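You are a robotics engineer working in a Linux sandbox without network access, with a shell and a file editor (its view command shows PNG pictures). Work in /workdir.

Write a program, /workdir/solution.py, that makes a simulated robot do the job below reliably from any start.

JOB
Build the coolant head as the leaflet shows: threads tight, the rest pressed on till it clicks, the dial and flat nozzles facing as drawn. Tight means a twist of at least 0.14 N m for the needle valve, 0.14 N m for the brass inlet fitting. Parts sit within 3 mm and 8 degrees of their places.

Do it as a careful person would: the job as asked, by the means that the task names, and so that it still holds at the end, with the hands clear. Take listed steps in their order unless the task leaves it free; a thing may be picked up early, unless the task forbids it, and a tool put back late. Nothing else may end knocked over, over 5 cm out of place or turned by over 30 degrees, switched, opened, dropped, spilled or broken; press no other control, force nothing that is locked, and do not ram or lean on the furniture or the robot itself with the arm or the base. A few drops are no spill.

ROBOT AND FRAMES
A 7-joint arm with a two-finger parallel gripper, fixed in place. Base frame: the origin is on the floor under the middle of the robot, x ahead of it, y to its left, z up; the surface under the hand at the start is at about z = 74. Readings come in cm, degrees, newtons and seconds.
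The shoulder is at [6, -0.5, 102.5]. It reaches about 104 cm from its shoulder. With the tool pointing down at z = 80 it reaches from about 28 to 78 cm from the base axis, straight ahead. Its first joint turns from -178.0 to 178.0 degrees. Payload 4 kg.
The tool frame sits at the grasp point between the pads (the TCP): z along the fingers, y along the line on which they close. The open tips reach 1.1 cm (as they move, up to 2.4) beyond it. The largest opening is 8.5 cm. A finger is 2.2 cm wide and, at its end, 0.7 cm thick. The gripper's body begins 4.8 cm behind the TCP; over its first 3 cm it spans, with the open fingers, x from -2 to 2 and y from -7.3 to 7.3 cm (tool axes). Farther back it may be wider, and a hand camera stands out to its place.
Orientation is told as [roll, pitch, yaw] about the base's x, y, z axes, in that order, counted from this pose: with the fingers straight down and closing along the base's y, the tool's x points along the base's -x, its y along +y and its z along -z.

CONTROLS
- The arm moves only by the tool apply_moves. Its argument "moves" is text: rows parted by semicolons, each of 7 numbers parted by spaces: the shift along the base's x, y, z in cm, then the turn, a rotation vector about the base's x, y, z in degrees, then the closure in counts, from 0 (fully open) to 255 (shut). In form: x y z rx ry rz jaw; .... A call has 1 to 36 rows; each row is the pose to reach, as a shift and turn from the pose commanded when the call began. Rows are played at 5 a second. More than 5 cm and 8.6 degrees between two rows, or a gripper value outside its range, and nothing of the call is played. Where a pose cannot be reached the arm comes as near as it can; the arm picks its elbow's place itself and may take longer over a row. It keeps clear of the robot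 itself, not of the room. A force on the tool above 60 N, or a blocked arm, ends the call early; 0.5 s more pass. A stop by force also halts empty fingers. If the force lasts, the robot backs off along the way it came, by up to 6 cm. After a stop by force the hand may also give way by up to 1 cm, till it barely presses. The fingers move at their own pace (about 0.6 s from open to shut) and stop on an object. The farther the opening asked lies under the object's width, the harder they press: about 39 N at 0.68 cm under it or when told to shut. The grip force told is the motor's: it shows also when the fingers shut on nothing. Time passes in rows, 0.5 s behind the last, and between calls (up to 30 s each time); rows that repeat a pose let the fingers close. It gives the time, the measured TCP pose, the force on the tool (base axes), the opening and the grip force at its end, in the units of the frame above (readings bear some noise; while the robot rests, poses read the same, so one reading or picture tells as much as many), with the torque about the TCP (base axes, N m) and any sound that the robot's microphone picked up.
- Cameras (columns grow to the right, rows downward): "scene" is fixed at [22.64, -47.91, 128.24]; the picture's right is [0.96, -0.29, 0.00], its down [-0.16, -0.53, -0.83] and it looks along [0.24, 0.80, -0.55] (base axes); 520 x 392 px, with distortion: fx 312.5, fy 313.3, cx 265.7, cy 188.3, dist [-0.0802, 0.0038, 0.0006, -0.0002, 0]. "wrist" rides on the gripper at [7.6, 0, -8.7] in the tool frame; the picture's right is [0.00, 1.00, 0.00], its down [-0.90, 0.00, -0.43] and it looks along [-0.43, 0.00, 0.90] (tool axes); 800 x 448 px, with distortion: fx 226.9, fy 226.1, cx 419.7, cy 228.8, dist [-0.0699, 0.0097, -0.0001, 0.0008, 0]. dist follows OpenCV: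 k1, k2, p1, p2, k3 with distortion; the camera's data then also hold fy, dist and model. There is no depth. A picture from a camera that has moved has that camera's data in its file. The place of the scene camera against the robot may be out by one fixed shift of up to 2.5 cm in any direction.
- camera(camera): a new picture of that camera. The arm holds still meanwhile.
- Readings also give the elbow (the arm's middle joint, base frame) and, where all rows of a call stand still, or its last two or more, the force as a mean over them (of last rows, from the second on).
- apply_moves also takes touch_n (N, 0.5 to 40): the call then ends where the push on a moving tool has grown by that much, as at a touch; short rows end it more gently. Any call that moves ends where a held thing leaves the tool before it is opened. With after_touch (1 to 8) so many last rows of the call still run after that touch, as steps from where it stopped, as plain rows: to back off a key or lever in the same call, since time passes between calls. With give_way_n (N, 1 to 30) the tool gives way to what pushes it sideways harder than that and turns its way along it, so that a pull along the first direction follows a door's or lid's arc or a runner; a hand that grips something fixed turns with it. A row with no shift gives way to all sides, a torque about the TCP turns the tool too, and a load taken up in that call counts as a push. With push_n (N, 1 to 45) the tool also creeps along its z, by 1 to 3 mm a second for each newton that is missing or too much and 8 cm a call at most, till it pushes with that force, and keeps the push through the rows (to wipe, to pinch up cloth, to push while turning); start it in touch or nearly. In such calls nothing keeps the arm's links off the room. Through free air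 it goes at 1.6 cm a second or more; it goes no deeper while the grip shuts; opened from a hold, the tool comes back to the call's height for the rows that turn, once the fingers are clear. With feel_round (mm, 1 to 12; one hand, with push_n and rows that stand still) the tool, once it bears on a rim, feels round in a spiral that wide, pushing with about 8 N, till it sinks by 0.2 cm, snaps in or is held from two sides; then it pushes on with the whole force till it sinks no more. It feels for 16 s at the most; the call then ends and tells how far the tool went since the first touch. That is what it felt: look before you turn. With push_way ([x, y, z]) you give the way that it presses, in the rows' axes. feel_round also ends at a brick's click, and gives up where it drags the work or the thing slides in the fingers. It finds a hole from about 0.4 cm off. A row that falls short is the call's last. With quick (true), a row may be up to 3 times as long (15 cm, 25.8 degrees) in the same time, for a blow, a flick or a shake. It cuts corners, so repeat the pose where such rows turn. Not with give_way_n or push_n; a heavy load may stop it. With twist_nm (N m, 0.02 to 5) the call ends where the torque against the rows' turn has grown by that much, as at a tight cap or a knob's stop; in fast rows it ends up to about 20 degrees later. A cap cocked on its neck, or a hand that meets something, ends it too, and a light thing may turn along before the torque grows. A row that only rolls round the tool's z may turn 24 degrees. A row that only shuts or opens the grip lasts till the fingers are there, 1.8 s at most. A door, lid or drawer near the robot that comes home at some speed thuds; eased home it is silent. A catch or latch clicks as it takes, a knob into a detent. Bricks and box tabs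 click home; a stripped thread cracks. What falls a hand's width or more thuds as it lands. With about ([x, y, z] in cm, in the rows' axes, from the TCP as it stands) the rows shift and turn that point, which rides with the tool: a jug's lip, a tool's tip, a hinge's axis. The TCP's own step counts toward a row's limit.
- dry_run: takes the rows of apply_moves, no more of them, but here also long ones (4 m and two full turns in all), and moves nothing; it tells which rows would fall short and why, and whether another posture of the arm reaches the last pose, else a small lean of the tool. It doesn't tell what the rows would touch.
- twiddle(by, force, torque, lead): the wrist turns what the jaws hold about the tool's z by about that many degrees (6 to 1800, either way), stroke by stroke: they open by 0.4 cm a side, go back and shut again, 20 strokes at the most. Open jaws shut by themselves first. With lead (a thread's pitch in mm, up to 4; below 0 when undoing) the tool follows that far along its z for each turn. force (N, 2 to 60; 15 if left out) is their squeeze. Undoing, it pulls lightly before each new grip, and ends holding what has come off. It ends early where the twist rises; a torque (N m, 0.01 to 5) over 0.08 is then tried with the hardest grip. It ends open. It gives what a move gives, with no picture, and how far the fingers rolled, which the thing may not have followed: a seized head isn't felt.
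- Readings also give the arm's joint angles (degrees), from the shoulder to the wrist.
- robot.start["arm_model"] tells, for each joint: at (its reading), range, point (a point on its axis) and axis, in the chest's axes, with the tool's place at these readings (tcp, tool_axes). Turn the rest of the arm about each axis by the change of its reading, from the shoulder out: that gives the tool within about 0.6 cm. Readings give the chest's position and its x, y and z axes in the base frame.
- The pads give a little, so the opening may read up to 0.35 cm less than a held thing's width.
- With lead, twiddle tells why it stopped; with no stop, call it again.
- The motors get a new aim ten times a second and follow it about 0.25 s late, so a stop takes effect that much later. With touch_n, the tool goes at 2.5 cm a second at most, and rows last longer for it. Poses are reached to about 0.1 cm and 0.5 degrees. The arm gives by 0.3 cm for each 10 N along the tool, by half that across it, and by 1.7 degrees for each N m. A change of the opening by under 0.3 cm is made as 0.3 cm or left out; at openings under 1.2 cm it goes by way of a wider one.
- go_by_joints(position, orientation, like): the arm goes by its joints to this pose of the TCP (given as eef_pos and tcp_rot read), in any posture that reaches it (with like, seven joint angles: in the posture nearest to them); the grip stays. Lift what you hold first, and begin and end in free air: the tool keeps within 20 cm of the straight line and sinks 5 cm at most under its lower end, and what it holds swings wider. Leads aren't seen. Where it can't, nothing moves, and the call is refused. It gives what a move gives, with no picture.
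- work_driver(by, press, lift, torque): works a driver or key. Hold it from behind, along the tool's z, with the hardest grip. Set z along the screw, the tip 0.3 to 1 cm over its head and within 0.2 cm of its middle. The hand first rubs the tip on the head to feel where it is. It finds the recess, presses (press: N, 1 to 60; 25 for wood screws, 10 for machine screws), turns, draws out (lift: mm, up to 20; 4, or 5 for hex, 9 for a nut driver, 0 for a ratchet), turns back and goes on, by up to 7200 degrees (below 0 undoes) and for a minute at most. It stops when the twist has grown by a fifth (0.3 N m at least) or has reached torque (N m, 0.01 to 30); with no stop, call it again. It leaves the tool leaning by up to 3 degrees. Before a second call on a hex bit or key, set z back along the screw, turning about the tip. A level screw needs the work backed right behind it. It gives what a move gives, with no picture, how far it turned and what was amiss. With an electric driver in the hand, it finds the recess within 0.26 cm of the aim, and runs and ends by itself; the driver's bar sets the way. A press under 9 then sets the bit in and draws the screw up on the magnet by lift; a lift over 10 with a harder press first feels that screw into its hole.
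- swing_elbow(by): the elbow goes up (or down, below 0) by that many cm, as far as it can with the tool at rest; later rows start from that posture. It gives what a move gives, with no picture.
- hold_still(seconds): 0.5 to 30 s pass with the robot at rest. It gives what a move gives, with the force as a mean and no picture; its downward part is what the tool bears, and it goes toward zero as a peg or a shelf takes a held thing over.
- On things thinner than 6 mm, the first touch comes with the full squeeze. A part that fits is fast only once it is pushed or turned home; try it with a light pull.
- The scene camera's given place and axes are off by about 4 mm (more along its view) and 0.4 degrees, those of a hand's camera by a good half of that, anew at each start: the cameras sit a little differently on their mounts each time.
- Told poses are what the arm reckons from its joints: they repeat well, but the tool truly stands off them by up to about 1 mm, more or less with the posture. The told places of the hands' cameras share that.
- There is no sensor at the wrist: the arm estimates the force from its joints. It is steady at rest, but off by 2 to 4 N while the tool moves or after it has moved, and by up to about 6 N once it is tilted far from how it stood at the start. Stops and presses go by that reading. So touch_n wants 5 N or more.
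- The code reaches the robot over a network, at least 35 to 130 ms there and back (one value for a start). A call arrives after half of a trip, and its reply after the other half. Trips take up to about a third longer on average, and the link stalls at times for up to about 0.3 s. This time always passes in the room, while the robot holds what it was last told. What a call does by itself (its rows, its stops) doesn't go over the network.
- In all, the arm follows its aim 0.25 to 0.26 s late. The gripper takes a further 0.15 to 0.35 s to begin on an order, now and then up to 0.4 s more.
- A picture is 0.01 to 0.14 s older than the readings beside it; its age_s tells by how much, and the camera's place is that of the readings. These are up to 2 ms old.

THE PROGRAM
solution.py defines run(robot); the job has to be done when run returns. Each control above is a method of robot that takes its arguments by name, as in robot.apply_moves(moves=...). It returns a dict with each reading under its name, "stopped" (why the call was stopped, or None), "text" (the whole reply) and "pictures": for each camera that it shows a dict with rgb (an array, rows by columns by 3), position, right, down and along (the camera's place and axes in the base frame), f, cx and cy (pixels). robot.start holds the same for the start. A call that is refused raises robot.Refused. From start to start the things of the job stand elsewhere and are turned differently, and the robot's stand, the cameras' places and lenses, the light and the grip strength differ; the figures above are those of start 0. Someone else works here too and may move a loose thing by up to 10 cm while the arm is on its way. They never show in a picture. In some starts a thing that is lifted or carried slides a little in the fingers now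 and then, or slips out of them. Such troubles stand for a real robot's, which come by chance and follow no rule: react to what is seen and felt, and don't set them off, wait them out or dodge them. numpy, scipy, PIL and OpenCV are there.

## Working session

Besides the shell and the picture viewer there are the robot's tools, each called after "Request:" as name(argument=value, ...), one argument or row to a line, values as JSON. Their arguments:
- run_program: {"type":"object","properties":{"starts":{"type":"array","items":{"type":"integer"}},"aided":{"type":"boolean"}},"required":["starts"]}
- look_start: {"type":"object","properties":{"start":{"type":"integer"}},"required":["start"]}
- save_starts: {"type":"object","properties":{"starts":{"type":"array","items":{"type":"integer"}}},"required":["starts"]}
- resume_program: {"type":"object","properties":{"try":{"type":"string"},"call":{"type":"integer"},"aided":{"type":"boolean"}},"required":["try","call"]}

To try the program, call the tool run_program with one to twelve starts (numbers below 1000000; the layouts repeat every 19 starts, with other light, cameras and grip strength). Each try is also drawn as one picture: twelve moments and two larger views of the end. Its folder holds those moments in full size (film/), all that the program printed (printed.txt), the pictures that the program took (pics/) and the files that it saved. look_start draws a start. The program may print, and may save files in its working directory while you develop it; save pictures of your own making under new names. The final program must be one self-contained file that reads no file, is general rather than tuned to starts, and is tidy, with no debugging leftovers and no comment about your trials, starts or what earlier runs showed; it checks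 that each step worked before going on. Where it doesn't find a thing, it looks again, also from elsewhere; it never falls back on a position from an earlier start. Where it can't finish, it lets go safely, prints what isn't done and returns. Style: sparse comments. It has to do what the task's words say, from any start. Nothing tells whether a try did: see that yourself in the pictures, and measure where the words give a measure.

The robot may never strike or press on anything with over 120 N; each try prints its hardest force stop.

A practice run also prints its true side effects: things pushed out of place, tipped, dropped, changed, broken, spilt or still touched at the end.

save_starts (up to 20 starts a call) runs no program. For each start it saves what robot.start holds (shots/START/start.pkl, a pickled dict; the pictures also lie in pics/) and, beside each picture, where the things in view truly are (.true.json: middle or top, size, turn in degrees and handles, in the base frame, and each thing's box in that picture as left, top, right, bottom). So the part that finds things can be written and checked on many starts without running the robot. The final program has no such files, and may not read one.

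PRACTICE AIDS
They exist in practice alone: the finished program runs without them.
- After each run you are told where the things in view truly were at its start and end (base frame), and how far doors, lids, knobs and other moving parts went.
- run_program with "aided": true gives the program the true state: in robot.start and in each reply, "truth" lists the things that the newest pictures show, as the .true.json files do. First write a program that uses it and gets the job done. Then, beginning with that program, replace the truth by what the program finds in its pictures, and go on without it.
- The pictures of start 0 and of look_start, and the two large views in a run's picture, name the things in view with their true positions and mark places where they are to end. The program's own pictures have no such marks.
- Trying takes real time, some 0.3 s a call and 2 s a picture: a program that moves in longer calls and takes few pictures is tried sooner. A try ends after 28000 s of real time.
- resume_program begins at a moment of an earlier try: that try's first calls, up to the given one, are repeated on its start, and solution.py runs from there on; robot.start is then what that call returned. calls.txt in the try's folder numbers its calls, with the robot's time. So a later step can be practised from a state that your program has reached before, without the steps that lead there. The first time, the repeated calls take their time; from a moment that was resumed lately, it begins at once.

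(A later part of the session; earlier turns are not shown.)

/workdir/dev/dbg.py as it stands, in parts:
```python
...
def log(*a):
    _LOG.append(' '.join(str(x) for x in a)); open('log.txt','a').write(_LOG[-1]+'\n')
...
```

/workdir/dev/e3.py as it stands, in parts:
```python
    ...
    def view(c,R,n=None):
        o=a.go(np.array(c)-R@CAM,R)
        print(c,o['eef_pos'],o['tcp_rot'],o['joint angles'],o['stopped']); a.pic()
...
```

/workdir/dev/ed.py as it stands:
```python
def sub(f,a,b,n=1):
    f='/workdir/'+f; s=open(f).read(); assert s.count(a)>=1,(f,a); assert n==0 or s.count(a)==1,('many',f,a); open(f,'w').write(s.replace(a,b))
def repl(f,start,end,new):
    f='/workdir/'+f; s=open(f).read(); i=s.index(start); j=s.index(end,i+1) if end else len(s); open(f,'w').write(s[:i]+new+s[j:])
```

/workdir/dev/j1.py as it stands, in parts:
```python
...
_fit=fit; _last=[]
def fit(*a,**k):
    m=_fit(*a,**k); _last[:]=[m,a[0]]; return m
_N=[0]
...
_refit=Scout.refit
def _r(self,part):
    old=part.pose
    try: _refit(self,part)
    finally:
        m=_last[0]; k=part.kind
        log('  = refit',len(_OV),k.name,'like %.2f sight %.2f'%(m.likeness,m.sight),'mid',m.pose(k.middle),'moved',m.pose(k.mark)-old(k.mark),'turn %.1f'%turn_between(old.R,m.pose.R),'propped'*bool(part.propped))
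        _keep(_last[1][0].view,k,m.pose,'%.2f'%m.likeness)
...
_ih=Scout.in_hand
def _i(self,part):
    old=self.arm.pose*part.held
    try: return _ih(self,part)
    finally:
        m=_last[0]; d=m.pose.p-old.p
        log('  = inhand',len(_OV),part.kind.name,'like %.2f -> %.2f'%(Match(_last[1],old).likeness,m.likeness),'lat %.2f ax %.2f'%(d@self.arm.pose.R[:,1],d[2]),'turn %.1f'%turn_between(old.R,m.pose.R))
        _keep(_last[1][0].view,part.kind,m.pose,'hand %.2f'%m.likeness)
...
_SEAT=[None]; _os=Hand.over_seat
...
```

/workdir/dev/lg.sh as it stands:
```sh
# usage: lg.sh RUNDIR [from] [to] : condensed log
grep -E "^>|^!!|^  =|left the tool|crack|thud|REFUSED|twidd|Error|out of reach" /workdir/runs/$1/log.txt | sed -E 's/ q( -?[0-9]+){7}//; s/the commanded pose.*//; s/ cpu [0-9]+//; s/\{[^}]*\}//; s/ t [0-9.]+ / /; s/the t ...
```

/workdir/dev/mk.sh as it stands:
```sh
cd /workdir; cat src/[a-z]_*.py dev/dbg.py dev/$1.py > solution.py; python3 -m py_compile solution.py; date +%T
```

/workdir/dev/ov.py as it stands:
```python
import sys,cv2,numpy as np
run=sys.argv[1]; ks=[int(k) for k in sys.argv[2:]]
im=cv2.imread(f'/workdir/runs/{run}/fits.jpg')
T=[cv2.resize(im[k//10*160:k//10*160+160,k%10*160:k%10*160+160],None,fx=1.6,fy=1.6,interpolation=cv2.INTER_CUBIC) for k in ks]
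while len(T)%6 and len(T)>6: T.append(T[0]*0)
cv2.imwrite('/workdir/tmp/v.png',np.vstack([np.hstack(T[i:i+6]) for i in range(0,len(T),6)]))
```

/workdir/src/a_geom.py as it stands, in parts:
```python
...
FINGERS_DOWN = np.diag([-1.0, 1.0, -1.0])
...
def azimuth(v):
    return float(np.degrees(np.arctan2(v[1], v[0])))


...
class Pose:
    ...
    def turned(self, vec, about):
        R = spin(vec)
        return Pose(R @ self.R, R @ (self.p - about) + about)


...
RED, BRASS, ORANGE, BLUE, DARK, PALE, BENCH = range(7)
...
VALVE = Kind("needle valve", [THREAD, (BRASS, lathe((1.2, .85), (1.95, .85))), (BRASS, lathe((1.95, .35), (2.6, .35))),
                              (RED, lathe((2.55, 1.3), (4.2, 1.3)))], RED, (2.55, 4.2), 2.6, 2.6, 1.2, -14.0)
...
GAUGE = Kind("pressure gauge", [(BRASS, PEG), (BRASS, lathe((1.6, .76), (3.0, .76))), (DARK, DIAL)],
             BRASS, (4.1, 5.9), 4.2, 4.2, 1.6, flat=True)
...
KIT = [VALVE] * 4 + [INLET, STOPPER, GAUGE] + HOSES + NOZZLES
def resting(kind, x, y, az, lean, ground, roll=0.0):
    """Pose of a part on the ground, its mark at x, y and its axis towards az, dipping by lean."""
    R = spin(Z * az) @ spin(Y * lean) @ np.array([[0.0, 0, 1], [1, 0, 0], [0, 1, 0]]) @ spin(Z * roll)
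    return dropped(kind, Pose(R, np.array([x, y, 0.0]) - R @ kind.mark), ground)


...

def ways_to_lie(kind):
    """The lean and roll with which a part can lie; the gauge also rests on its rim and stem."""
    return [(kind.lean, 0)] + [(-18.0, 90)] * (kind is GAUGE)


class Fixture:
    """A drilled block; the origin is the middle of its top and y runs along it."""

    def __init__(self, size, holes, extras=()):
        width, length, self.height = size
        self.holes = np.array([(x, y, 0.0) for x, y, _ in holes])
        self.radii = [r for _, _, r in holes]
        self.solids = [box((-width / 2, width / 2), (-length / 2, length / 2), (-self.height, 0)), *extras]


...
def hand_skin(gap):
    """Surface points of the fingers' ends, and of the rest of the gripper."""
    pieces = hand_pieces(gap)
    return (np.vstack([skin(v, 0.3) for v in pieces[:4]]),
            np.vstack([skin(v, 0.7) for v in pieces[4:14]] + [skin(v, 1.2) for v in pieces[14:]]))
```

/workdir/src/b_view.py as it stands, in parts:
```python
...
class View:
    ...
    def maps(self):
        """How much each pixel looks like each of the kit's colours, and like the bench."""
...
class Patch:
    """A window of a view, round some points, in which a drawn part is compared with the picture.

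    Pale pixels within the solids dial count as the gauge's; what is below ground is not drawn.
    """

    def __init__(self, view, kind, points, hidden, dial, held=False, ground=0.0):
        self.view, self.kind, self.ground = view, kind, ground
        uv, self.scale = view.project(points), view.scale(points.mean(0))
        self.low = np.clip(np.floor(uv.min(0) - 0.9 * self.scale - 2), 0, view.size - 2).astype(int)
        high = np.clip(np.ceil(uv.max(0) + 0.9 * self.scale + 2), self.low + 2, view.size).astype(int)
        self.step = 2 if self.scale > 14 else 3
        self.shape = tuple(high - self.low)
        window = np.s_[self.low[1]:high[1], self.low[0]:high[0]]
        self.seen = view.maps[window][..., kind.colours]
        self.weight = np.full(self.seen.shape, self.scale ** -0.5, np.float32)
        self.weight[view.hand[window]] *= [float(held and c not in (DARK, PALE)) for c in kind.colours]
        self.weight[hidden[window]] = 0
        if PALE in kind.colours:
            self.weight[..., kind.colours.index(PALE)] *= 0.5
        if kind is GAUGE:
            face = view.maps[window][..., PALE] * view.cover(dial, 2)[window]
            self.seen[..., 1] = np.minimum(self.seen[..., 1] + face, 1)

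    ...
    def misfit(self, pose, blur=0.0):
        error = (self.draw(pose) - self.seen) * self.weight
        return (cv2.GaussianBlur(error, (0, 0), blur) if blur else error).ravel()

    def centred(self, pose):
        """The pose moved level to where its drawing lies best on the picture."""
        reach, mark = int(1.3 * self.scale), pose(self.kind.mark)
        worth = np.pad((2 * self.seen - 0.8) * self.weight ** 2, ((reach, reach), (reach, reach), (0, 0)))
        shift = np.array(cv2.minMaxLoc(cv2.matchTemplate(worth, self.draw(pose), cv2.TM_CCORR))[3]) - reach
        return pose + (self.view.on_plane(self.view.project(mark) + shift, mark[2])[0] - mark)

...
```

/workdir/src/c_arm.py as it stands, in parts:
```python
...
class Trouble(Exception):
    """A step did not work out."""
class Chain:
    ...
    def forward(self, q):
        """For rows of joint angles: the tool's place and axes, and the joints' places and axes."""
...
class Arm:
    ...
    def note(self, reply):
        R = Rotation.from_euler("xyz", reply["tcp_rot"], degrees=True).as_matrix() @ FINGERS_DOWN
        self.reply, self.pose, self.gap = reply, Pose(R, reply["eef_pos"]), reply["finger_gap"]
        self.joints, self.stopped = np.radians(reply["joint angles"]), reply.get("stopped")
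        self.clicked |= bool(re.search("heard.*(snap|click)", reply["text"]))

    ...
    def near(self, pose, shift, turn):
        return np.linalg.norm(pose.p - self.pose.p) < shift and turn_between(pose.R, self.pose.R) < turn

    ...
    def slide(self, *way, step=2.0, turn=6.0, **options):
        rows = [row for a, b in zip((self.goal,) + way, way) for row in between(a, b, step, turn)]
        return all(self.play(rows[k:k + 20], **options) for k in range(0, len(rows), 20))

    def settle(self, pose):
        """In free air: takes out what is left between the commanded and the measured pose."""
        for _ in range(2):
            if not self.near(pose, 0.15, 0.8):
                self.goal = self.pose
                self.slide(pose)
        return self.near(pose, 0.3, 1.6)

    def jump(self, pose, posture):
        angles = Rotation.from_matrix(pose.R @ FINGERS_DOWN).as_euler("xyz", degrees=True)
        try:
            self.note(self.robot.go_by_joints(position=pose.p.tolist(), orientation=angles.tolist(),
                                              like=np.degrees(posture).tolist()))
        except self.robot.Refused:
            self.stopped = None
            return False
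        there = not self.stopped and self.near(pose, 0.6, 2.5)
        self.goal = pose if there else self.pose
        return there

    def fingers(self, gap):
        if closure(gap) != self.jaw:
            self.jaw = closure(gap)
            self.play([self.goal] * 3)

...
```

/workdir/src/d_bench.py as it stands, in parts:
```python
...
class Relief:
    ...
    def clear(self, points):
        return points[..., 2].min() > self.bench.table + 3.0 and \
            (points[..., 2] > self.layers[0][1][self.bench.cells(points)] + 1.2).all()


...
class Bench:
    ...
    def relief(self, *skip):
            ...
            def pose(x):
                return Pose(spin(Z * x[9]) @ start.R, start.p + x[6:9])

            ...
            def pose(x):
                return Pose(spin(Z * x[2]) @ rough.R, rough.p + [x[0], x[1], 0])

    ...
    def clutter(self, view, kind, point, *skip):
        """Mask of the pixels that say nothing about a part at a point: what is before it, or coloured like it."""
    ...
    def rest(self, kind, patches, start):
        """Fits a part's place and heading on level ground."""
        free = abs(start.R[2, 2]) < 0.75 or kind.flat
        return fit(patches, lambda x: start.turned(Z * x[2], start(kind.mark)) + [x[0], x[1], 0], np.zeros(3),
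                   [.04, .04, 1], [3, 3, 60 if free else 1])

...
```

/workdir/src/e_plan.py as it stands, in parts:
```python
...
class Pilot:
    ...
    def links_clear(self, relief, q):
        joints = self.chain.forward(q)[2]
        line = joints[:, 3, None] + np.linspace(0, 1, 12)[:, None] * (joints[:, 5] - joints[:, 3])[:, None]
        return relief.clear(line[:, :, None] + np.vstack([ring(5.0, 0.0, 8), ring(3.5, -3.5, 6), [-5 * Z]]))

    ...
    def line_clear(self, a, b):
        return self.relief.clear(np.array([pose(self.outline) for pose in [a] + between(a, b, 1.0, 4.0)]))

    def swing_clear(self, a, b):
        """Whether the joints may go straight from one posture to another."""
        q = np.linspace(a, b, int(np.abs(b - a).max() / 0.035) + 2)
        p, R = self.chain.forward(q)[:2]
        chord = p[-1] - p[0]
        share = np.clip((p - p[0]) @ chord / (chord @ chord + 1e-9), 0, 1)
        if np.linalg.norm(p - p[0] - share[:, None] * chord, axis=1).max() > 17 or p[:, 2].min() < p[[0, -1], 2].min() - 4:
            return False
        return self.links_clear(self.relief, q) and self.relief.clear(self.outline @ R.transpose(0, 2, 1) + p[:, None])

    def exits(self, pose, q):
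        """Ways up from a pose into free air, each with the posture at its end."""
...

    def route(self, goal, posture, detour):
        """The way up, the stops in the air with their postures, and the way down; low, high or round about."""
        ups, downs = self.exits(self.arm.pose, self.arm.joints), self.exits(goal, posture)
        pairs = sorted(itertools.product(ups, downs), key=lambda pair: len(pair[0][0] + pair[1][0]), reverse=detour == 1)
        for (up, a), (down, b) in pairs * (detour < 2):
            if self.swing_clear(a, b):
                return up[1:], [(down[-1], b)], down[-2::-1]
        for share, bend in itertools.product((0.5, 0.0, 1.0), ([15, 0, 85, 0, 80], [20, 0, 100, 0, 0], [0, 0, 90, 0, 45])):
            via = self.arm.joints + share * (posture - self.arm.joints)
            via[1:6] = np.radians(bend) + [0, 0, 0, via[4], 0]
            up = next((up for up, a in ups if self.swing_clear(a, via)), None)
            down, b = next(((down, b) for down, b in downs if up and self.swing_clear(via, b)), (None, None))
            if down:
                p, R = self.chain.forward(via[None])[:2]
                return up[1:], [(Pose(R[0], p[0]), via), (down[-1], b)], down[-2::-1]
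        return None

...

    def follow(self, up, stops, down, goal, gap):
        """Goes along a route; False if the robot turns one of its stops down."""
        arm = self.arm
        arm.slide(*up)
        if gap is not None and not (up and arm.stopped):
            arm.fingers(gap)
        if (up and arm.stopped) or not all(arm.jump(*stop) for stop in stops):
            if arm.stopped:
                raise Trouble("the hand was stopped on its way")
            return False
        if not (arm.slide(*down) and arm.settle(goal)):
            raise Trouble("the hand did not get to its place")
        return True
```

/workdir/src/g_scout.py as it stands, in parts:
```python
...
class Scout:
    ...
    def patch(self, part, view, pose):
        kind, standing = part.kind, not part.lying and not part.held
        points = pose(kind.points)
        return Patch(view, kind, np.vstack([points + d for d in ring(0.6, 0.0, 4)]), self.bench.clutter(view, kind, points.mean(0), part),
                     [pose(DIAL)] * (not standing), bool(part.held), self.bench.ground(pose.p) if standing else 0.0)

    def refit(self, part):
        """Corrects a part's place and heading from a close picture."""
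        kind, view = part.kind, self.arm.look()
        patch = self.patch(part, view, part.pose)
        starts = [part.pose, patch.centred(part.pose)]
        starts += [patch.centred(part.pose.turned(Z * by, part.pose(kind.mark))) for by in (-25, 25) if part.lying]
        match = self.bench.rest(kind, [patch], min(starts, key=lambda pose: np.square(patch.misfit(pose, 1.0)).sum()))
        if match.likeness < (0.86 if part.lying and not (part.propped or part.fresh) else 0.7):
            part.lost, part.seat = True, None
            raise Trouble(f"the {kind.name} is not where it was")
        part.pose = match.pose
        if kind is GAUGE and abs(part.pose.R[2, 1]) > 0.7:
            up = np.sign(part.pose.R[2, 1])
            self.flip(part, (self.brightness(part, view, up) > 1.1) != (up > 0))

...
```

View /workdir/tmp/v.png

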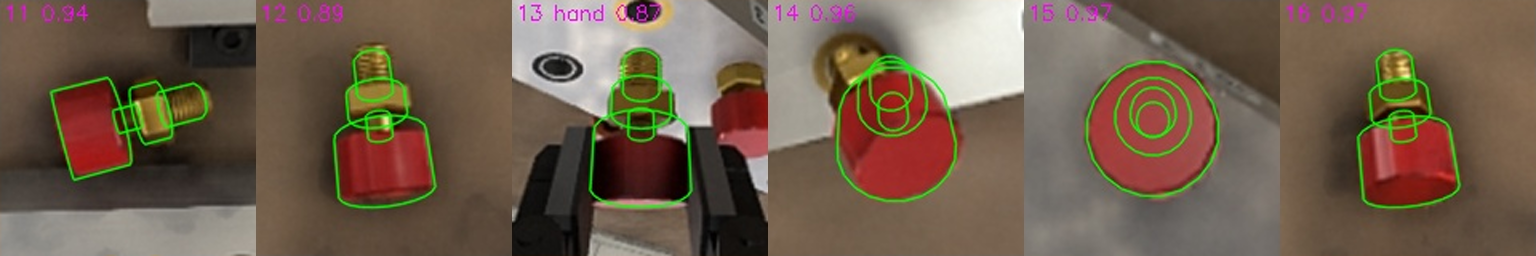

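```bash
cd /workdir && cat > dev/ctx.sh <<'E'
# usage: ctx.sh RUN pattern nth before after
L=/workdir/runs/$1/log.txt; n=$(grep -n "$2" $L | sed -n "${3:-1}p" | cut -d: -f1); sed -n "$((n-${4:-15})),$((n+${5:-3}))p" $L | sed -E 's/ q( -?[0-9]+){7}//; s/ cpu [0-9]+//; s/the commanded pose.*//; s/ t [0-9.]+ / /; s/stopped in row ([0-9]+): the force on the tool changed.*/TOUCH \1/; s/push_way.: .0, 0, -1.//; s/ +/ /g' | cut -c1-${6:-200}
E
sh dev/ctx.sh 020_start41 "did not go into" 1 22 1; echo; sh dev/ctx.sh 020_start41 "did not go into" 2 22 1;  sh dev/lg.sh 020_start42 | grep -B4 -A6 "not where"
```

```text
 #102 apply 4r [0 0 4.5 0 0 0 74] p 45.46 29.52 80.98 F -1.0 0.3 -0.5 gap 6.08
> take needle valve G(r0.0 c0.9 t45 w2.6 o5.0 sq1)
 #103 apply 3r [0 0 0 0 0 0 30] p 45.47 29.55 80.95 F -1.0 0.3 -0.6 gap 7.49
 #104 go_by dq 0 p 46.74 27.49 83.25 F -1.1 1.1 2.4 gap 7.49
 #105 apply 1r [0 0 -2 0 0 0 30] p 46.73 27.5 81.23 F -0.8 1.1 2.2 gap 7.49
 #106 camera
 = refit 7 needle valve like 0.97 sight 1.00 mid [46.12 29.6 75.09] moved [-0.02 -0.07 0. ] turn 0.1 
 #107 apply 3r [0 0 0 0 0 0 106] p 46.74 27.44 81.24 F -0.8 1.6 2.2 gap 5.02
 #108 apply 1r [-0.02 -0.07 0 0 0 -0.06 106] p 46.75 27.44 81.24 F -0.8 1.7 2.2 gap 5.02
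 #109 apply 9r [0 0 -4.5 0 -0 -0 106] {'touch_n': 8} p 46.74 27.42 76.7 F -1.4 0.3 1.9 gap 5.02
 #110 apply 3r [0 0 0 0 0 0 255] p 46.72 27.42 76.69 F -1.4 0.3 1.9 gap 2.55
 #111 apply 4r [0 0 4.5 0 0 0 255] p 46.7 27.39 81.27 F -1.7 0.5 0.9 gap 2.55
> insert 
 #112 go_by dq 1 p 58.73 6.33 94.63 F -0.1 0.0 1.3 gap 2.55
 #113 apply 6r [0 0 -10 0 0 0 255] p 58.77 6.31 84.55 F -1.1 -0.7 1.1 gap 2.55
 #114 camera
 = inhand 8 needle valve like 0.89 -> 0.91 lat -0.06 ax -0.14 turn 1.7
 #115 apply 4r [0.07 -0.04 -1.9 0.86 1.5 0.01 255] {'touch_n': 8} p 58.82 6.35 82.69 F -1.2 -0.5 0.9 gap 2.55
 #116 apply 1r [-0.03 -0.03 -0.18 0 0 0 255] p 58.76 6.3 82.5 F -0.8 0.4 1.0 gap 2.55
 #117 apply 8r [0 0 -1.6 0 0 0 255] {'touch_n': 6} p 58.76 6.3 82.5 F -1.3 0.1 1.3 gap 2.55 TOUCH 4
 #118 apply 12r [0 0 0 0 0 0 255] {'push_n': 10, ', 'feel_round': 5} p 58.43 5.89 81.82 F -1.2 -0.4 8.6 gap 2.55 the tool went since the first touch: [-0.35, -0.41, -0.69] stopped in row 12: it sank a
 = push 10 feel lat 0.07 rad -0.52 dz -0.68 held Fz 2.1 sunk 0.28
!! insert the needle valve did not go into its seat
> back_off

> take stub hose G(r0.0 c1.6 t45 w2.0 o4.4 sq1)
 #346 apply 2r [0 -0.02 2.11 -0.1 0.1 -0 142] p 63.8 -3.58 87.31 F -0.7 -0.1 -1.4 gap 3.8
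 #347 apply 3r [0 0 0 0 0 0 30] p 63.8 -3.6 87.32 F -0.6 -0.0 -1.3 gap 7.49
 #348 go_by dq 1 p 63.14 -14.38 88.27 F -0.4 0.8 0.5 gap 7.49
 #349 apply 4r [0 0 -7 0 0 0 30] p 63.14 -14.33 81.18 F -1.2 0.6 2.5 gap 7.49
 #350 camera
 = refit 28 stub hose like 0.97 sight 1.00 mid [ 63.18 -13.85 74.93] moved [ 0.04 -0.03 0. ] turn 0.5 
 #351 apply 3r [0 0 0 0 0 0 125] p 63.15 -14.35 81.22 F -1.2 0.6 2.4 gap 4.41
 #352 apply 2r [0.02 -0.12 -0.11 5.97 -0.58 0.53 125] p 63.1 -14.51 81.2 F -0.2 1.1 1.9 gap 4.41
 #353 apply 9r [0 0 -4.5 0 0 0 125] {'touch_n': 8} p 63.08 -14.49 76.65 F -1.5 0.5 1.3 gap 4.41
 #354 apply 3r [0 0 0 0 0 0 255] p 63.07 -14.49 76.65 F -1.5 0.5 1.3 gap 2.09
 #355 apply 4r [0 0 4.5 0 0 0 255] p 63.1 -14.47 81.1 F -0.5 1.3 1.4 gap 2.09
> insert 
 #356 apply 8r [-0.02 0.02 13.98 -0.02 -0.19 -0.09 255] p 63.08 -14.47 95.07 F -2.0 1.4 0.8 gap 2.09
 #357 go_by dq 0 p 64.71 16.5 84.07 F -1.0 2.0 0.5 gap 2.09
 #358 camera
 = inhand 29 stub hose like 0.92 -> 0.93 lat 0.03 ax -0.09 turn 0.9
 #359 apply 4r [-0.03 -0.02 -1.9 0.43 -0.75 -0.01 255] {'touch_n': 8} p 64.7 16.54 82.12 F 0.3 1.6 2.2 gap 2.09
 #360 apply 1r [-0.03 0.01 -0.24 0 0 0 255] p 64.68 16.55 81.8 F -0.2 1.3 1.1 gap 2.09
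 #361 apply 9r [0 0 -1.61 0 0 0 255] {'touch_n': 6} p 64.68 16.51 81.46 F -0.9 0.9 1.6 gap 2.09 TOUCH 6
 #362 apply 12r [0 0 0 0 0 0 255] {'push_n': 10, ', 'feel_round': 5} p 63.89 16.73 81.19 F -1.6 0.6 8.9 gap 2.09 the tool went since the first touch: [-0.82, 0.21, -0.25]
 = push 10 feel lat 0.54 rad 0.62 dz -0.27 Fz 10.2 sunk 0.28
!! insert the stub hose did not go into its seat
> back_off
 = refit 13 inlet fitting like 0.98 sight 1.00 moved [0.01 0.05 0. ] turn 0.1 
> lay_down
> take inlet fitting G(r0.0 c1.1 t51 w1.4 o3.8 sq1)
 = refit 14 inlet fitting like 0.86 sight 1.00 moved [0.07 0.06 0. ] turn 0.2 
!! take the inlet fitting is not where it was
> find_again inlet fitting 
> take inlet fitting G(r0.0 c1.2 t38 w1.4 o3.8 sq1)
 = refit 15 inlet fitting like 0.97 sight 1.00 moved [0.04 0.02 0. ] turn 0.0 
 = inhand 16 inlet fitting like 0.95 -> 0.95 lat 0.01 ax -0.04 turn 0.5
 = letgo end [ 0.02 -0. -0.74]
> fasten inlet fitting
 = refit 17 inlet fitting like 0.90 sight 0.54 moved [ 0.03 -0.05 0. ] turn 2.5 
 #209 twidd p 56.46 18.51 80.39 gap 4.11 roll: 164.0 strokes: 3 stopped: TIGHT
> take stopper G(r0.1 c0.1 t20 w3.1 o5.5 sq0)
 = refit 18 stopper like 0.00 sight 0.99 moved [ 1.92 -1.18 0. ] turn 0.7 
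!! take the stopper is not where it was
> find_again stopper 
> take stopper G(r0.2 c0.1 t20 w3.1 o5.5 sq0)
 = refit 19 stopper like 0.97 sight 0.99 moved [-0.06 0.04 0. ] turn 2.1 
> lay_down
> take stopper G(r0.0 c1.3 t51 w2.0 o4.4 sq1)
 = refit 20 stopper like 0.93 sight 0.99 moved [-0.73 -0.14 0. ] turn 1.3 
```

```bash
cd /workdir && python3 dev/ov.py 020_start41 7 8 28 29 && cp tmp/v.png tmp/v2.png && python3 dev/ov.py 020_start42 14 15 && python3 -c "
import cv2,numpy as np
cv2.imwrite('/workdir/tmp/v.png',np.hstack([cv2.imread('/workdir/tmp/v2.png'),cv2.imread('/workdir/tmp/v.png')]))"; sh dev/ctx.sh 020_start41 "did not go into" 2 40 -22; grep "= push\|letgo" runs/020_start41/log.txt | cut -c1-100
```

```text
 = bright 1 0.98
 #333 go_by dq 1 p 63.16 10.06 86.23 F -1.3 -1.0 -0.4 gap 8.51
 #334 camera
 = bright -1 0.15
> fasten pressure gauge
 #335 apply 3r [0 0 0 0 0 0 30] p 63.19 10.09 86.29 F -1.0 -0.5 -0.4 gap 7.52
 #336 go_by dq 0 p 63.87 -3.56 87.22 F -1.4 0.3 0.2 gap 7.52
 #337 camera
 = refit 27 pressure gauge like 0.94 sight 0.60 mid [63.81 -3.65 79.63] moved [-0.05 -0.1 0. ] turn 4.1 
 #338 apply 3r [0 0 0 0 0 0 142] p 63.88 -3.54 87.23 F -1.4 0.4 0.2 gap 3.72
 #339 apply 1r [0 0 0 0 0 4.12 142] p 63.89 -3.53 87.25 F -1.7 0.1 -0.1 gap 3.72
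 #340 apply 9r [0 0 -4.5 0 0 0 142] {'touch_n': 8} p 63.87 -3.57 82.74 F -0.3 1.3 0.5 gap 3.72
 #341 apply 3r [0 0 0 0 0 0 255] p 63.88 -3.56 82.73 F -0.3 1.6 0.4 gap 2.2
 #342 apply 18r [0 0 0 0 0 -78.96 255] p 63.86 -3.57 82.73 F -2.4 -0.4 1.2 gap 2.2
 #343 apply 12r [0 0 0 0 0 0 255] {'push_n': 30, '} p 63.82 -3.55 82.57 F -10.6 0.6 25.8 gap 2.2 heard: snap
 = push 30 lat 0.04 rad 0.02 dz -0.16 CLICK Fz 30.2 
 #344 apply 3r [0 0 0 0 0 0 142] p 63.81 -3.55 82.56 F -0.2 0.3 0.8 gap 3.8
 #345 apply 4r [0 0 4.5 0 0 0 142] p 63.82 -3.57 85.18 F -0.7 -0.1 -0.4 gap 3.8
> take stub hose G(r0.0 c1.6 t45 w2.0 o4.4 sq1)
  = push 10 feel lat -0.07 rad -0.25 dz -0.66  held Fz 0.5 sunk 0.64
  = letgo end [-0.18 -0.08 -0.64]
  = letgo end [ 0.02  0.05 -0.69]
  = push 10 feel lat 0.07 rad -0.52 dz -0.68  held Fz 2.1 sunk 0.28
  = letgo end [-0.03  0.09 -0.72]
  = letgo end [-0.04  0.07 -0.69]
  = push 10 feel lat -0.15 rad 0.10 dz -0.85  held Fz 2.2 sunk 0.66
  = letgo end [ 0.18  0.1  -0.66]
  = letgo end [ 0.01 -0.02 -0.95]
  = push 30  lat -0.06 rad -0.26 dz -1.11 CLICK  Fz 29.2 
  = letgo end [-0.02 -0.02 -1.34]
  = push 30  lat 0.04 rad 0.02 dz -0.16 CLICK  Fz 30.2 
  = push 10 feel lat 0.54 rad 0.62 dz -0.27   Fz 10.2 sunk 0.28
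  = push 10 feel lat -0.17 rad 0.21 dz -1.52  held Fz 2.0 sunk 1.52
  = letgo end [-0.09  0.19 -1.52]
  = push 30  lat -0.04 rad -0.01 dz -0.18 CLICK  Fz 29.7 
  = push 30  lat 0.01 rad -0.02 dz -0.17 CLICK  Fz 28.9 sunk 1.72
  = letgo end [ 0.19  0.03 -1.72]
  = push 30  lat 0.04 rad -0.18 dz -0.15 CLICK  Fz 28.8 sunk 1.71
  = letgo end [ 0.4  -0.02 -1.71]
  = push 10 feel lat -0.55 rad 0.08 dz -1.48  held Fz 1.4 sunk 1.58
  = push 30  lat 0.13 rad 0.07 dz -0.12 CLICK  Fz 30.2 sunk 1.69
  = letgo end [ 0.63  0.04 -1.69]
```

View /workdir/tmp/v.png

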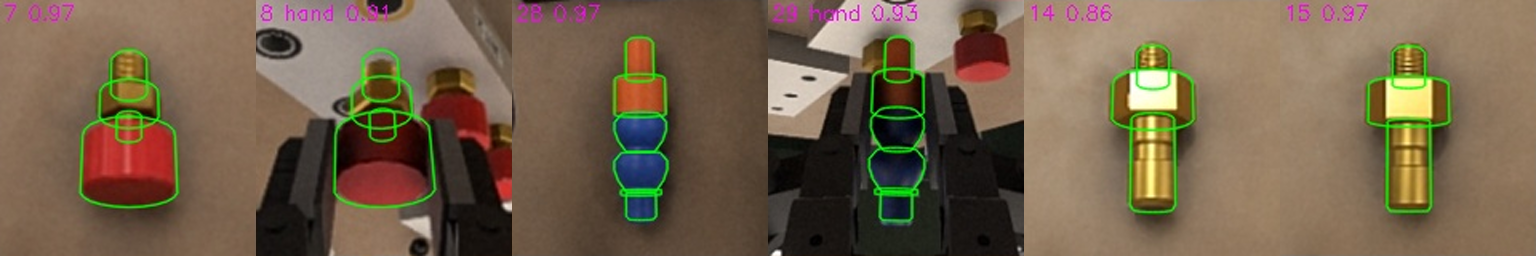

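```bash
cd /workdir && cat > tmp/e.py <<'E'
exec(open('/workdir/dev/ed.py').read())
sub('src/b_view.py','''            self.weight[..., kind.colours.index(PALE)] *= 0.5
''','''            self.weight[..., kind.colours.index(PALE)] *= 0.0 if held else 0.5
        if held and ORANGE in kind.colours:
            self.seen[..., 0] += view.maps[window][..., RED]
''')
sub('src/b_view.py','''count as the gauge's; what is below ground is not drawn.
''','''count as the gauge's; what is below ground is not drawn.
    Between the fingers a part is in deep shade, where orange passes for red and steel is not pale.
''')
repl('src/a_geom.py','def ways_to_lie','class Fixture','''def ways_to_lie(kind):
    """The lean and roll with which a part can lie: a valve also level on its knob, the gauge also on its rim."""
    return [(kind.lean, 0)] + {VALVE: [(0.0, 0)], GAUGE: [(-18.0, 90)]}.get(kind, [])


''')
# stretches
repl('src/e_plan.py','        chord = p[-1]','        return self.links_clear(self.relief, q) and','')
repl('src/e_plan.py','    def route(','def follow(','''    def route(self, goal, posture):
        """The way up, the postures to pass through, and the way down."""
        ups, downs = self.exits(self.arm.pose, self.arm.joints), self.exits(goal, posture)
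        for (up, a), (down, b) in sorted(itertools.product(ups, downs), key=lambda pair: len(pair[0][0] + pair[1][0])):
            if self.swing_clear(a, b):
                return up[1:], [b], down[::-1]
        for share, bend in itertools.product((0.5, 0.0, 1.0), ([15, 0, 85, 0, 80], [20, 0, 100, 0, 0], [0, 0, 90, 0, 45])):
            via = self.arm.joints + share * (posture - self.arm.joints)
            via[1:6] = np.radians(bend) + [0, 0, 0, via[4], 0]
            up = next((up for up, a in ups if self.swing_clear(a, via)), None)
            down, b = next(((down, b) for down, b in downs if up and self.swing_clear(via, b)), (None, None))
            if down:
                return up[1:], [via, b], down[::-1]
        return None

    def travel(self, goal, *then, gap=None):
        """Takes the hand to a pose, opening it to gap, in a posture from which it can go on through the poses then."""
        arm, self.relief = self.arm, self.bench.relief()
        skins = [hand_skin(round(width, 1)) for width in {arm.gap, arm.gap if gap is None else gap}]
        self.outline = np.vstack([points[::every] for both in skins for points, every in zip(both, (7, 2))]
                                 + [part.held(part.kind.points) for part in self.bench.parts if part.held])
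        postures, tried = self.postures(goal, *then), []
        if postures and np.abs(postures[0] - arm.joints).max() < 0.4 and arm.near(goal, 8, 20) and self.line_clear(arm.pose, goal):
            return self.follow([], [], [goal], gap)
        for posture in postures:
            if len(tried) < 4 and all(np.abs(posture - q).max() > 0.5 for q in tried):
                tried.append(posture)
                route = self.route(goal, posture)
                if route and self.follow(*route, gap):
                    return True
        raise Trouble("there is no clear way for the hand")

    ''')
repl('src/e_plan.py','    def follow(',None,'''    def follow(self, up, postures, down, gap):
        """Goes along a route; False if the robot turns a part of it down."""
        arm = self.arm
        arm.slide(*up)
        if gap is not None and not (up and arm.stopped):
            arm.fingers(gap)
        if (up and arm.stopped) or not all(arm.swing(posture) for posture in postures):
            if arm.stopped:
                raise Trouble("the hand was stopped on its way")
            return False
        if not (arm.slide(*down[bool(postures):]) and arm.settle(down[-1])):
            raise Trouble("the hand did not get to its place")
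        return True
''')
repl('src/c_arm.py','    def jump(','    def fingers(','''    def jump(self, posture):
        p, R = self.chain.forward(posture[None])[:2]
        pose, angles = Pose(R[0], p[0]), Rotation.from_matrix(R[0] @ FINGERS_DOWN).as_euler("xyz", degrees=True)
        try:
            self.note(self.robot.go_by_joints(position=pose.p.tolist(), orientation=angles.tolist(),
                                              like=np.degrees(posture).tolist()))
        except self.robot.Refused:
            self.stopped = None
            return False
        there = not self.stopped and self.near(pose, 0.6, 2.5)
        self.goal = pose if there else self.pose
        return there

    def swing(self, posture, stretch=45.0):
        """Goes straight by the joints, in stretches short enough for the robot not to pick a way of its own."""
        count = int(np.degrees(np.abs(posture - self.joints).max()) / stretch) + 1
        return all(self.jump(q) or (stretch > 10 and not self.stopped and self.swing(q, stretch / 3))
                   for q in np.linspace(self.joints, posture, count + 1)[1:])

''')
repl('src/g_scout.py','        starts = [part.pose, patch.centred','        if match.likeness <','''        mark, poses = part.pose(kind.mark), [part.pose]
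        if part.lying and not (part.propped or kind.flat):
            poses = [resting(kind, *mark[:2], azimuth(part.pose.R[:, 2]), lean, self.bench.table) for lean, _ in ways_to_lie(kind)]
        matches = []
        for pose in poses:
            starts = [pose] + [patch.centred(pose.turned(Z * by, mark)) for by in (0, -25, 25) if part.lying or not by]
            matches.append(self.bench.rest(kind, [patch], min(starts, key=lambda pose: np.square(patch.misfit(pose, 1.0)).sum())))
        match = max(matches, key=lambda match: match.likeness)
''')
# dev logging
sub('dev/dbg.py','''    m=_fit(*a,**k); _last[:]=[m,a[0]]; return m''','''    m=_fit(*a,**k); _last[:]=[m,a[0]]; _all.append(m); return m
_all=[]''')
sub('dev/dbg.py','''    old=part.pose
    try: _refit(self,part)
    finally:
        m=_last[0]; k=part.kind''','''    old=part.pose; _all.clear()
    try: _refit(self,part)
    finally:
        m=max(_all,key=lambda m:m.likeness); k=part.kind
        if len(_all)>1: log('  = leans',*['%.3f'%x.likeness for x in _all])''')
sub('dev/dbg.py','''    old=self.arm.pose*part.held
    try: return _ih(self,part)
    finally:
''','''    old=self.arm.pose*part.held; h=part.held
    try: return _ih(self,part)
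    finally:
        import pickle; v=_last[1][0].view; e=v.eye; t=self.arm.pose
        pickle.dump(dict(png=cv2.imencode('.png',v.rgb)[1],told=(v.told.R,v.told.p),focal=v.focal,centre=v.centre,dist=v.dist,eye=(e.shift,e.turn,e.bench),tool=(t.R,t.p),gap=v.gap,kind=KIT.index(part.kind),held=(h.R,h.p),
            seat=(_SEAT[0].R,_SEAT[0].p),hidden=np.packbits(self.bench.clutter(v,part.kind,old(part.kind.points).mean(0),part))),open('hand%03d.pkl'%len(_OV),'wb'))
''')
E
python3 tmp/e.py && sed -n 20,32p src/e_plan.py && grep -n "Chain(" src/*.py && sh dev/mk.sh j1 && grep -n "insert \|^> take needle nozzle" runs/020_start38/log.txt | sed -n 10,16p; grep -n "" runs/020_start38/calls.txt | sed -n 1,3p; cat dev/j1.py | head
```

```text
1:1 8.4 s go_by_joints
2:2 8.5 s camera
3:3 13.9 s go_by_joints
import traceback as _tb
def _name(a):
    return a.kind.name if isinstance(a,Part) else a.name if isinstance(a,Kind) else 'G(r%.1f c%.1f t%.0f w%.1f o%.1f sq%d)'%(a.risk,a.cost,angle(a.tool.R[:,2],-Z),a.width,a.opening,a.square) if isinstance(a,Grip) else ''
def _wrap(cls,name):
    f=getattr(cls,name)
    def g(self,*a,**k):
        log('>',name,*[_name(x) for x in a],'cpu %.0f'%_time.process_time())
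        try: return f(self,*a,**k)
        except Trouble as e:
            log('!!',name,e); raiseTraceback (most recent call last):
  File "/workdir/tmp/e.py", line 96, in <module>
    sub('dev/dbg.py','''    m=_fit(*a,**k); _last[:]=[m,a[0]]; return m''','''    m=_fit(*a,**k); _last[:]=[m,a[0]]; _all.append(m); return m
    ~~~^^^^^^^^^^^^^^^^^^^^^^^^^^^^^^^^^^^^^^^^^^^^^^^^^^^^^^^^^^^^^^^^^^^^^^^^^^^^^^^^^^^^^^^^^^^^^^^^^^^^^^^^^^^^^^^^^^^^^^^^^^^^^^^^^^^^^^
    _all=[]''')
    ^^^^^^^^^^^
  File "<string>", line 2, in sub
AssertionError: ('/workdir/dev/dbg.py', '    m=_fit(*a,**k); _last[:]=[m,a[0]]; return m')
```

```bash
cd /workdir && python3 - <<'E'
s=open('/workdir/tmp/e.py').read()
exec("exec(open('/workdir/dev/ed.py').read())\n"+s[s.index('# dev logging'):].replace('dev/dbg.py','dev/j1.py'))
E
sed -n 20,30p src/e_plan.py; sh dev/mk.sh j1
```

```text
    def line_clear(self, a, b):
        return self.relief.clear(np.array([pose(self.outline) for pose in [a] + between(a, b, 1.0, 4.0)]))

    def swing_clear(self, a, b):
        """Whether the joints may go straight from one posture to another."""
        q = np.linspace(a, b, int(np.abs(b - a).max() / 0.035) + 2)
        p, R = self.chain.forward(q)[:2]
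        return self.links_clear(self.relief, q) and self.relief.clear(self.outline @ R.transpose(0, 2, 1) + p[:, None])

    def exits(self, pose, q):
18:50:30
```

Request:
run_program(
  starts=[44,45,46],
)

```text
start 44: the program ran to its end; ended at 1746 s after 681 calls; force stops 0; side effects: none; picture: runs/024_start44/film.png
truly, at the start (base frame, cm): needle valve middle [64.3, 43.5, 75.1], turned 151.0 degrees; needle valve middle [62.9, 78.2, 75.1], turned 111.0 degrees; needle valve middle [67.7, 67.9, 75.1], turned 70.0 degrees; needle valve middle [57.0, 50.0, 75.1], turned 63.0 degrees; brass inlet fitting middle [47.8, 55.1, 75.2], turned 106.0 degrees; black stopper middle [32.6, 58.7, 75.0], turned -168.0 degrees; pressure gauge middle [33.5, 29.3, 75.1], turned 104.0 degrees; stub coolant hose middle [64.1, 30.5, 75.0], turned -154.0 degrees; short coolant hose middle [60.6, 13.7, 79.6], turned -89.0 degrees; medium coolant hose middle [60.9, -0.7, 81.1], turned -89.0 degrees; long coolant hose middle [60.7, 8.9, 82.5], turned -89.0 degrees; needle nozzle middle [59.3, 40.8, 74.7], turned 89.0 degrees; round nozzle middle [49.5, -14.9, 74.9], turned -78.0 degrees; flat nozzle middle [43.0, 31.4, 74.8], turned 146.0 degrees; fan nozzle middle [61.1, -14.7, 74.8], turned -136.0 degrees; hose block middle [60.7, 8.9, 75.2], turned -89.0 degrees
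truly, at the end (base frame, cm): needle valve middle [49.2, 37.7, 78.3], turned -146.0 degrees; needle valve middle [49.2, 43.1, 78.3], turned -123.0 degrees; needle valve middle [49.2, 32.3, 78.3], turned -145.0 degrees; needle valve middle [49.2, 26.9, 78.3], turned -145.0 degrees; brass inlet fitting middle [51.5, 48.5, 78.8], turned 150.0 degrees; black stopper middle [49.2, 21.5, 77.4], turned -91.0 degrees; pressure gauge middle [53.8, 21.5, 79.4], turned -90.0 degrees; stub coolant hose middle [53.8, 43.1, 79.2], turned -56.0 degrees; short coolant hose middle [53.8, 37.7, 80.7], turned 32.0 degrees; medium coolant hose middle [53.8, 32.3, 82.1], turned 123.0 degrees; long coolant hose middle [53.8, 26.9, 83.6], turned 120.0 degrees; needle nozzle middle [53.8, 43.2, 84.3], turned -165.0 degrees; round nozzle middle [53.8, 37.7, 86.3], turned 179.0 degrees; flat nozzle middle [53.8, 32.3, 89.4], turned 90.0 degrees; fan nozzle middle [53.8, 26.8, 92.3], turned 90.0 degrees; hose block middle [60.7, 8.9, 75.2], turned -89.0 degrees
trying again: the inlet fitting is not where it was
trying again: the inlet fitting is not where it was
the coolant head is built

start 45: the program ran to its end; ended at 2079 s after 870 calls; force stops 0; side effects: none; picture: runs/024_start45/film.png
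truly, at the start (base frame, cm): needle valve middle [49.4, 47.8, 75.1], turned 41.0 degrees; needle valve middle [60.6, 28.6, 75.1], turned 172.0 degrees; needle valve middle [71.0, 8.5, 75.1], turned -142.0 degrees; needle valve middle [63.6, 52.4, 75.1], turned 131.0 degrees; brass inlet fitting middle [67.8, 37.3, 75.2], turned 147.0 degrees; black stopper middle [74.2, 21.0, 75.0], turned 10.0 degrees; pressure gauge middle [67.1, 10.6, 75.1], turned -105.0 degrees; stub coolant hose middle [64.4, -24.8, 75.0], turned -64.0 degrees; short coolant hose middle [72.7, -7.7, 79.6], turned -94.0 degrees; medium coolant hose middle [71.8, -22.0, 81.1], turned -94.0 degrees; long coolant hose middle [72.4, -12.5, 82.5], turned -94.0 degrees; needle nozzle middle [71.5, 4.1, 74.7], turned 1.0 degrees; round nozzle middle [53.9, -34.9, 74.9], turned -85.0 degrees; flat nozzle middle [44.3, 12.0, 74.8], turned 52.0 degrees; fan nozzle middle [46.5, -24.4, 74.8], turned 33.0 degrees; valve block middle [59.6, 38.2, 75.2], turned -98.0 degrees
truly, at the end (base frame, cm): needle valve middle [54.2, 18.1, 78.3], turned -154.0 degrees; needle valve middle [54.2, 1.9, 78.3], turned -132.0 degrees; needle valve middle [54.2, 7.3, 78.3], turned -133.0 degrees; needle valve middle [54.2, 12.7, 78.3], turned -144.0 degrees; brass inlet fitting middle [56.5, 23.5, 78.8], turned 150.0 degrees; black stopper middle [54.2, -3.5, 77.4], turned -12.0 degrees; pressure gauge middle [58.8, -3.5, 79.4], turned -90.0 degrees; stub coolant hose middle [58.8, 18.1, 79.2], turned -110.0 degrees; short coolant hose middle [58.8, 12.7, 80.7], turned -4.0 degrees; medium coolant hose middle [58.8, 7.3, 82.1], turned -79.0 degrees; long coolant hose middle [58.8, 1.9, 83.6], turned 85.0 degrees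; needle nozzle middle [58.8, 18.1, 84.3], turned 150.0 degrees; round nozzle middle [58.8, 12.7, 86.3], turned 173.0 degrees; flat nozzle middle [58.8, 7.3, 89.4], turned 85.0 degrees; fan nozzle middle [58.8, 1.9, 92.3], turned 91.0 degrees; hose block middle [72.4, -12.5, 75.2], turned -94.0 degrees
trying again: the inlet fitting is not where it was
trying again: the stopper is not where it was
trying again: the stopper is not where it was
trying again: the fingers missed the stopper
trying again: the stopper is not where it was
trying again: there is no clear way for the hand
the coolant head is built

start 46: the program ran to its end; ended at 641 s after 318 calls; force stops 0; side effects: none; picture: runs/024_start46/film.png
truly, at the start (base frame, cm): needle valve middle [45.6, 34.2, 75.1], turned -173.0 degrees; needle valve middle [43.8, 28.3, 75.1], turned -125.0 degrees; needle valve middle [70.4, 44.1, 75.1], turned -18.0 degrees; needle valve middle [46.1, 24.1, 75.1], turned 108.0 degrees; brass inlet fitting middle [66.4, 35.8, 75.2], turned -133.0 degrees; black stopper middle [59.1, 23.3, 75.0], turned 62.0 degrees; pressure gauge middle [66.9, 23.1, 75.1], turned 20.0 degrees; stub coolant hose middle [62.9, 13.3, 75.0], turned 159.0 degrees; short coolant hose middle [61.4, -7.9, 79.6], turned -105.0 degrees; medium coolant hose middle [57.6, -21.9, 81.1], turned -105.0 degrees; long coolant hose middle [60.1, -12.6, 82.5], turned -105.0 degrees; needle nozzle middle [80.1, -13.2, 74.7], turned -114.0 degrees; round nozzle middle [51.7, -29.9, 74.9], turned -157.0 degrees; flat nozzle middle [48.0, -14.8, 74.8], turned 95.0 degrees; fan nozzle middle [67.5, 7.3, 74.8], turned 165.0 degrees; hose block middle [60.1, -12.6, 75.2],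 turned -105.0 degrees
truly, at the end (base frame, cm): needle valve middle [49.0, 19.7, 78.7], turned -18.0 degrees; needle valve middle [49.2, 23.1, 78.3], turned 156.0 degrees; needle valve middle [37.0, 38.7, 75.1], turned 104.0 degrees; needle valve middle [46.1, 24.1, 75.1], turned 108.0 degrees; brass inlet fitting middle [66.4, 35.8, 75.2], turned -133.0 degrees; black stopper middle [59.1, 23.3, 75.0], turned 62.0 degrees; pressure gauge middle [66.9, 23.1, 75.1], turned 20.0 degrees; stub coolant hose middle [62.9, 13.3, 75.0], turned 159.0 degrees; short coolant hose middle [61.4, -7.9, 79.6], turned -105.0 degrees; medium coolant hose middle [57.6, -21.9, 81.1], turned -105.0 degrees; long coolant hose middle [60.1, -12.6, 82.5], turned -105.0 degrees; needle nozzle middle [80.1, -13.2, 74.7], turned -114.0 degrees; round nozzle middle [51.7, -29.9, 74.9], turned -157.0 degrees; flat nozzle middle [48.0, -14.8, 74.8], turned 95.0 degrees; fan nozzle middle [67.5, 7.3, 74.8], turned 165.0 degrees; hose block middle [60.1, -12.6, 75.2], turned -105.0 degrees
trying again: the needle valve is not where it was
giving up: the needle valve could not be fitted
not done: needle valve, needle valve, needle valve, inlet fitting, stopper, pressure gauge, stub hose, short hose, medium hose, long hose, needle nozzle, round nozzle, flat nozzle, fan nozzle
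```

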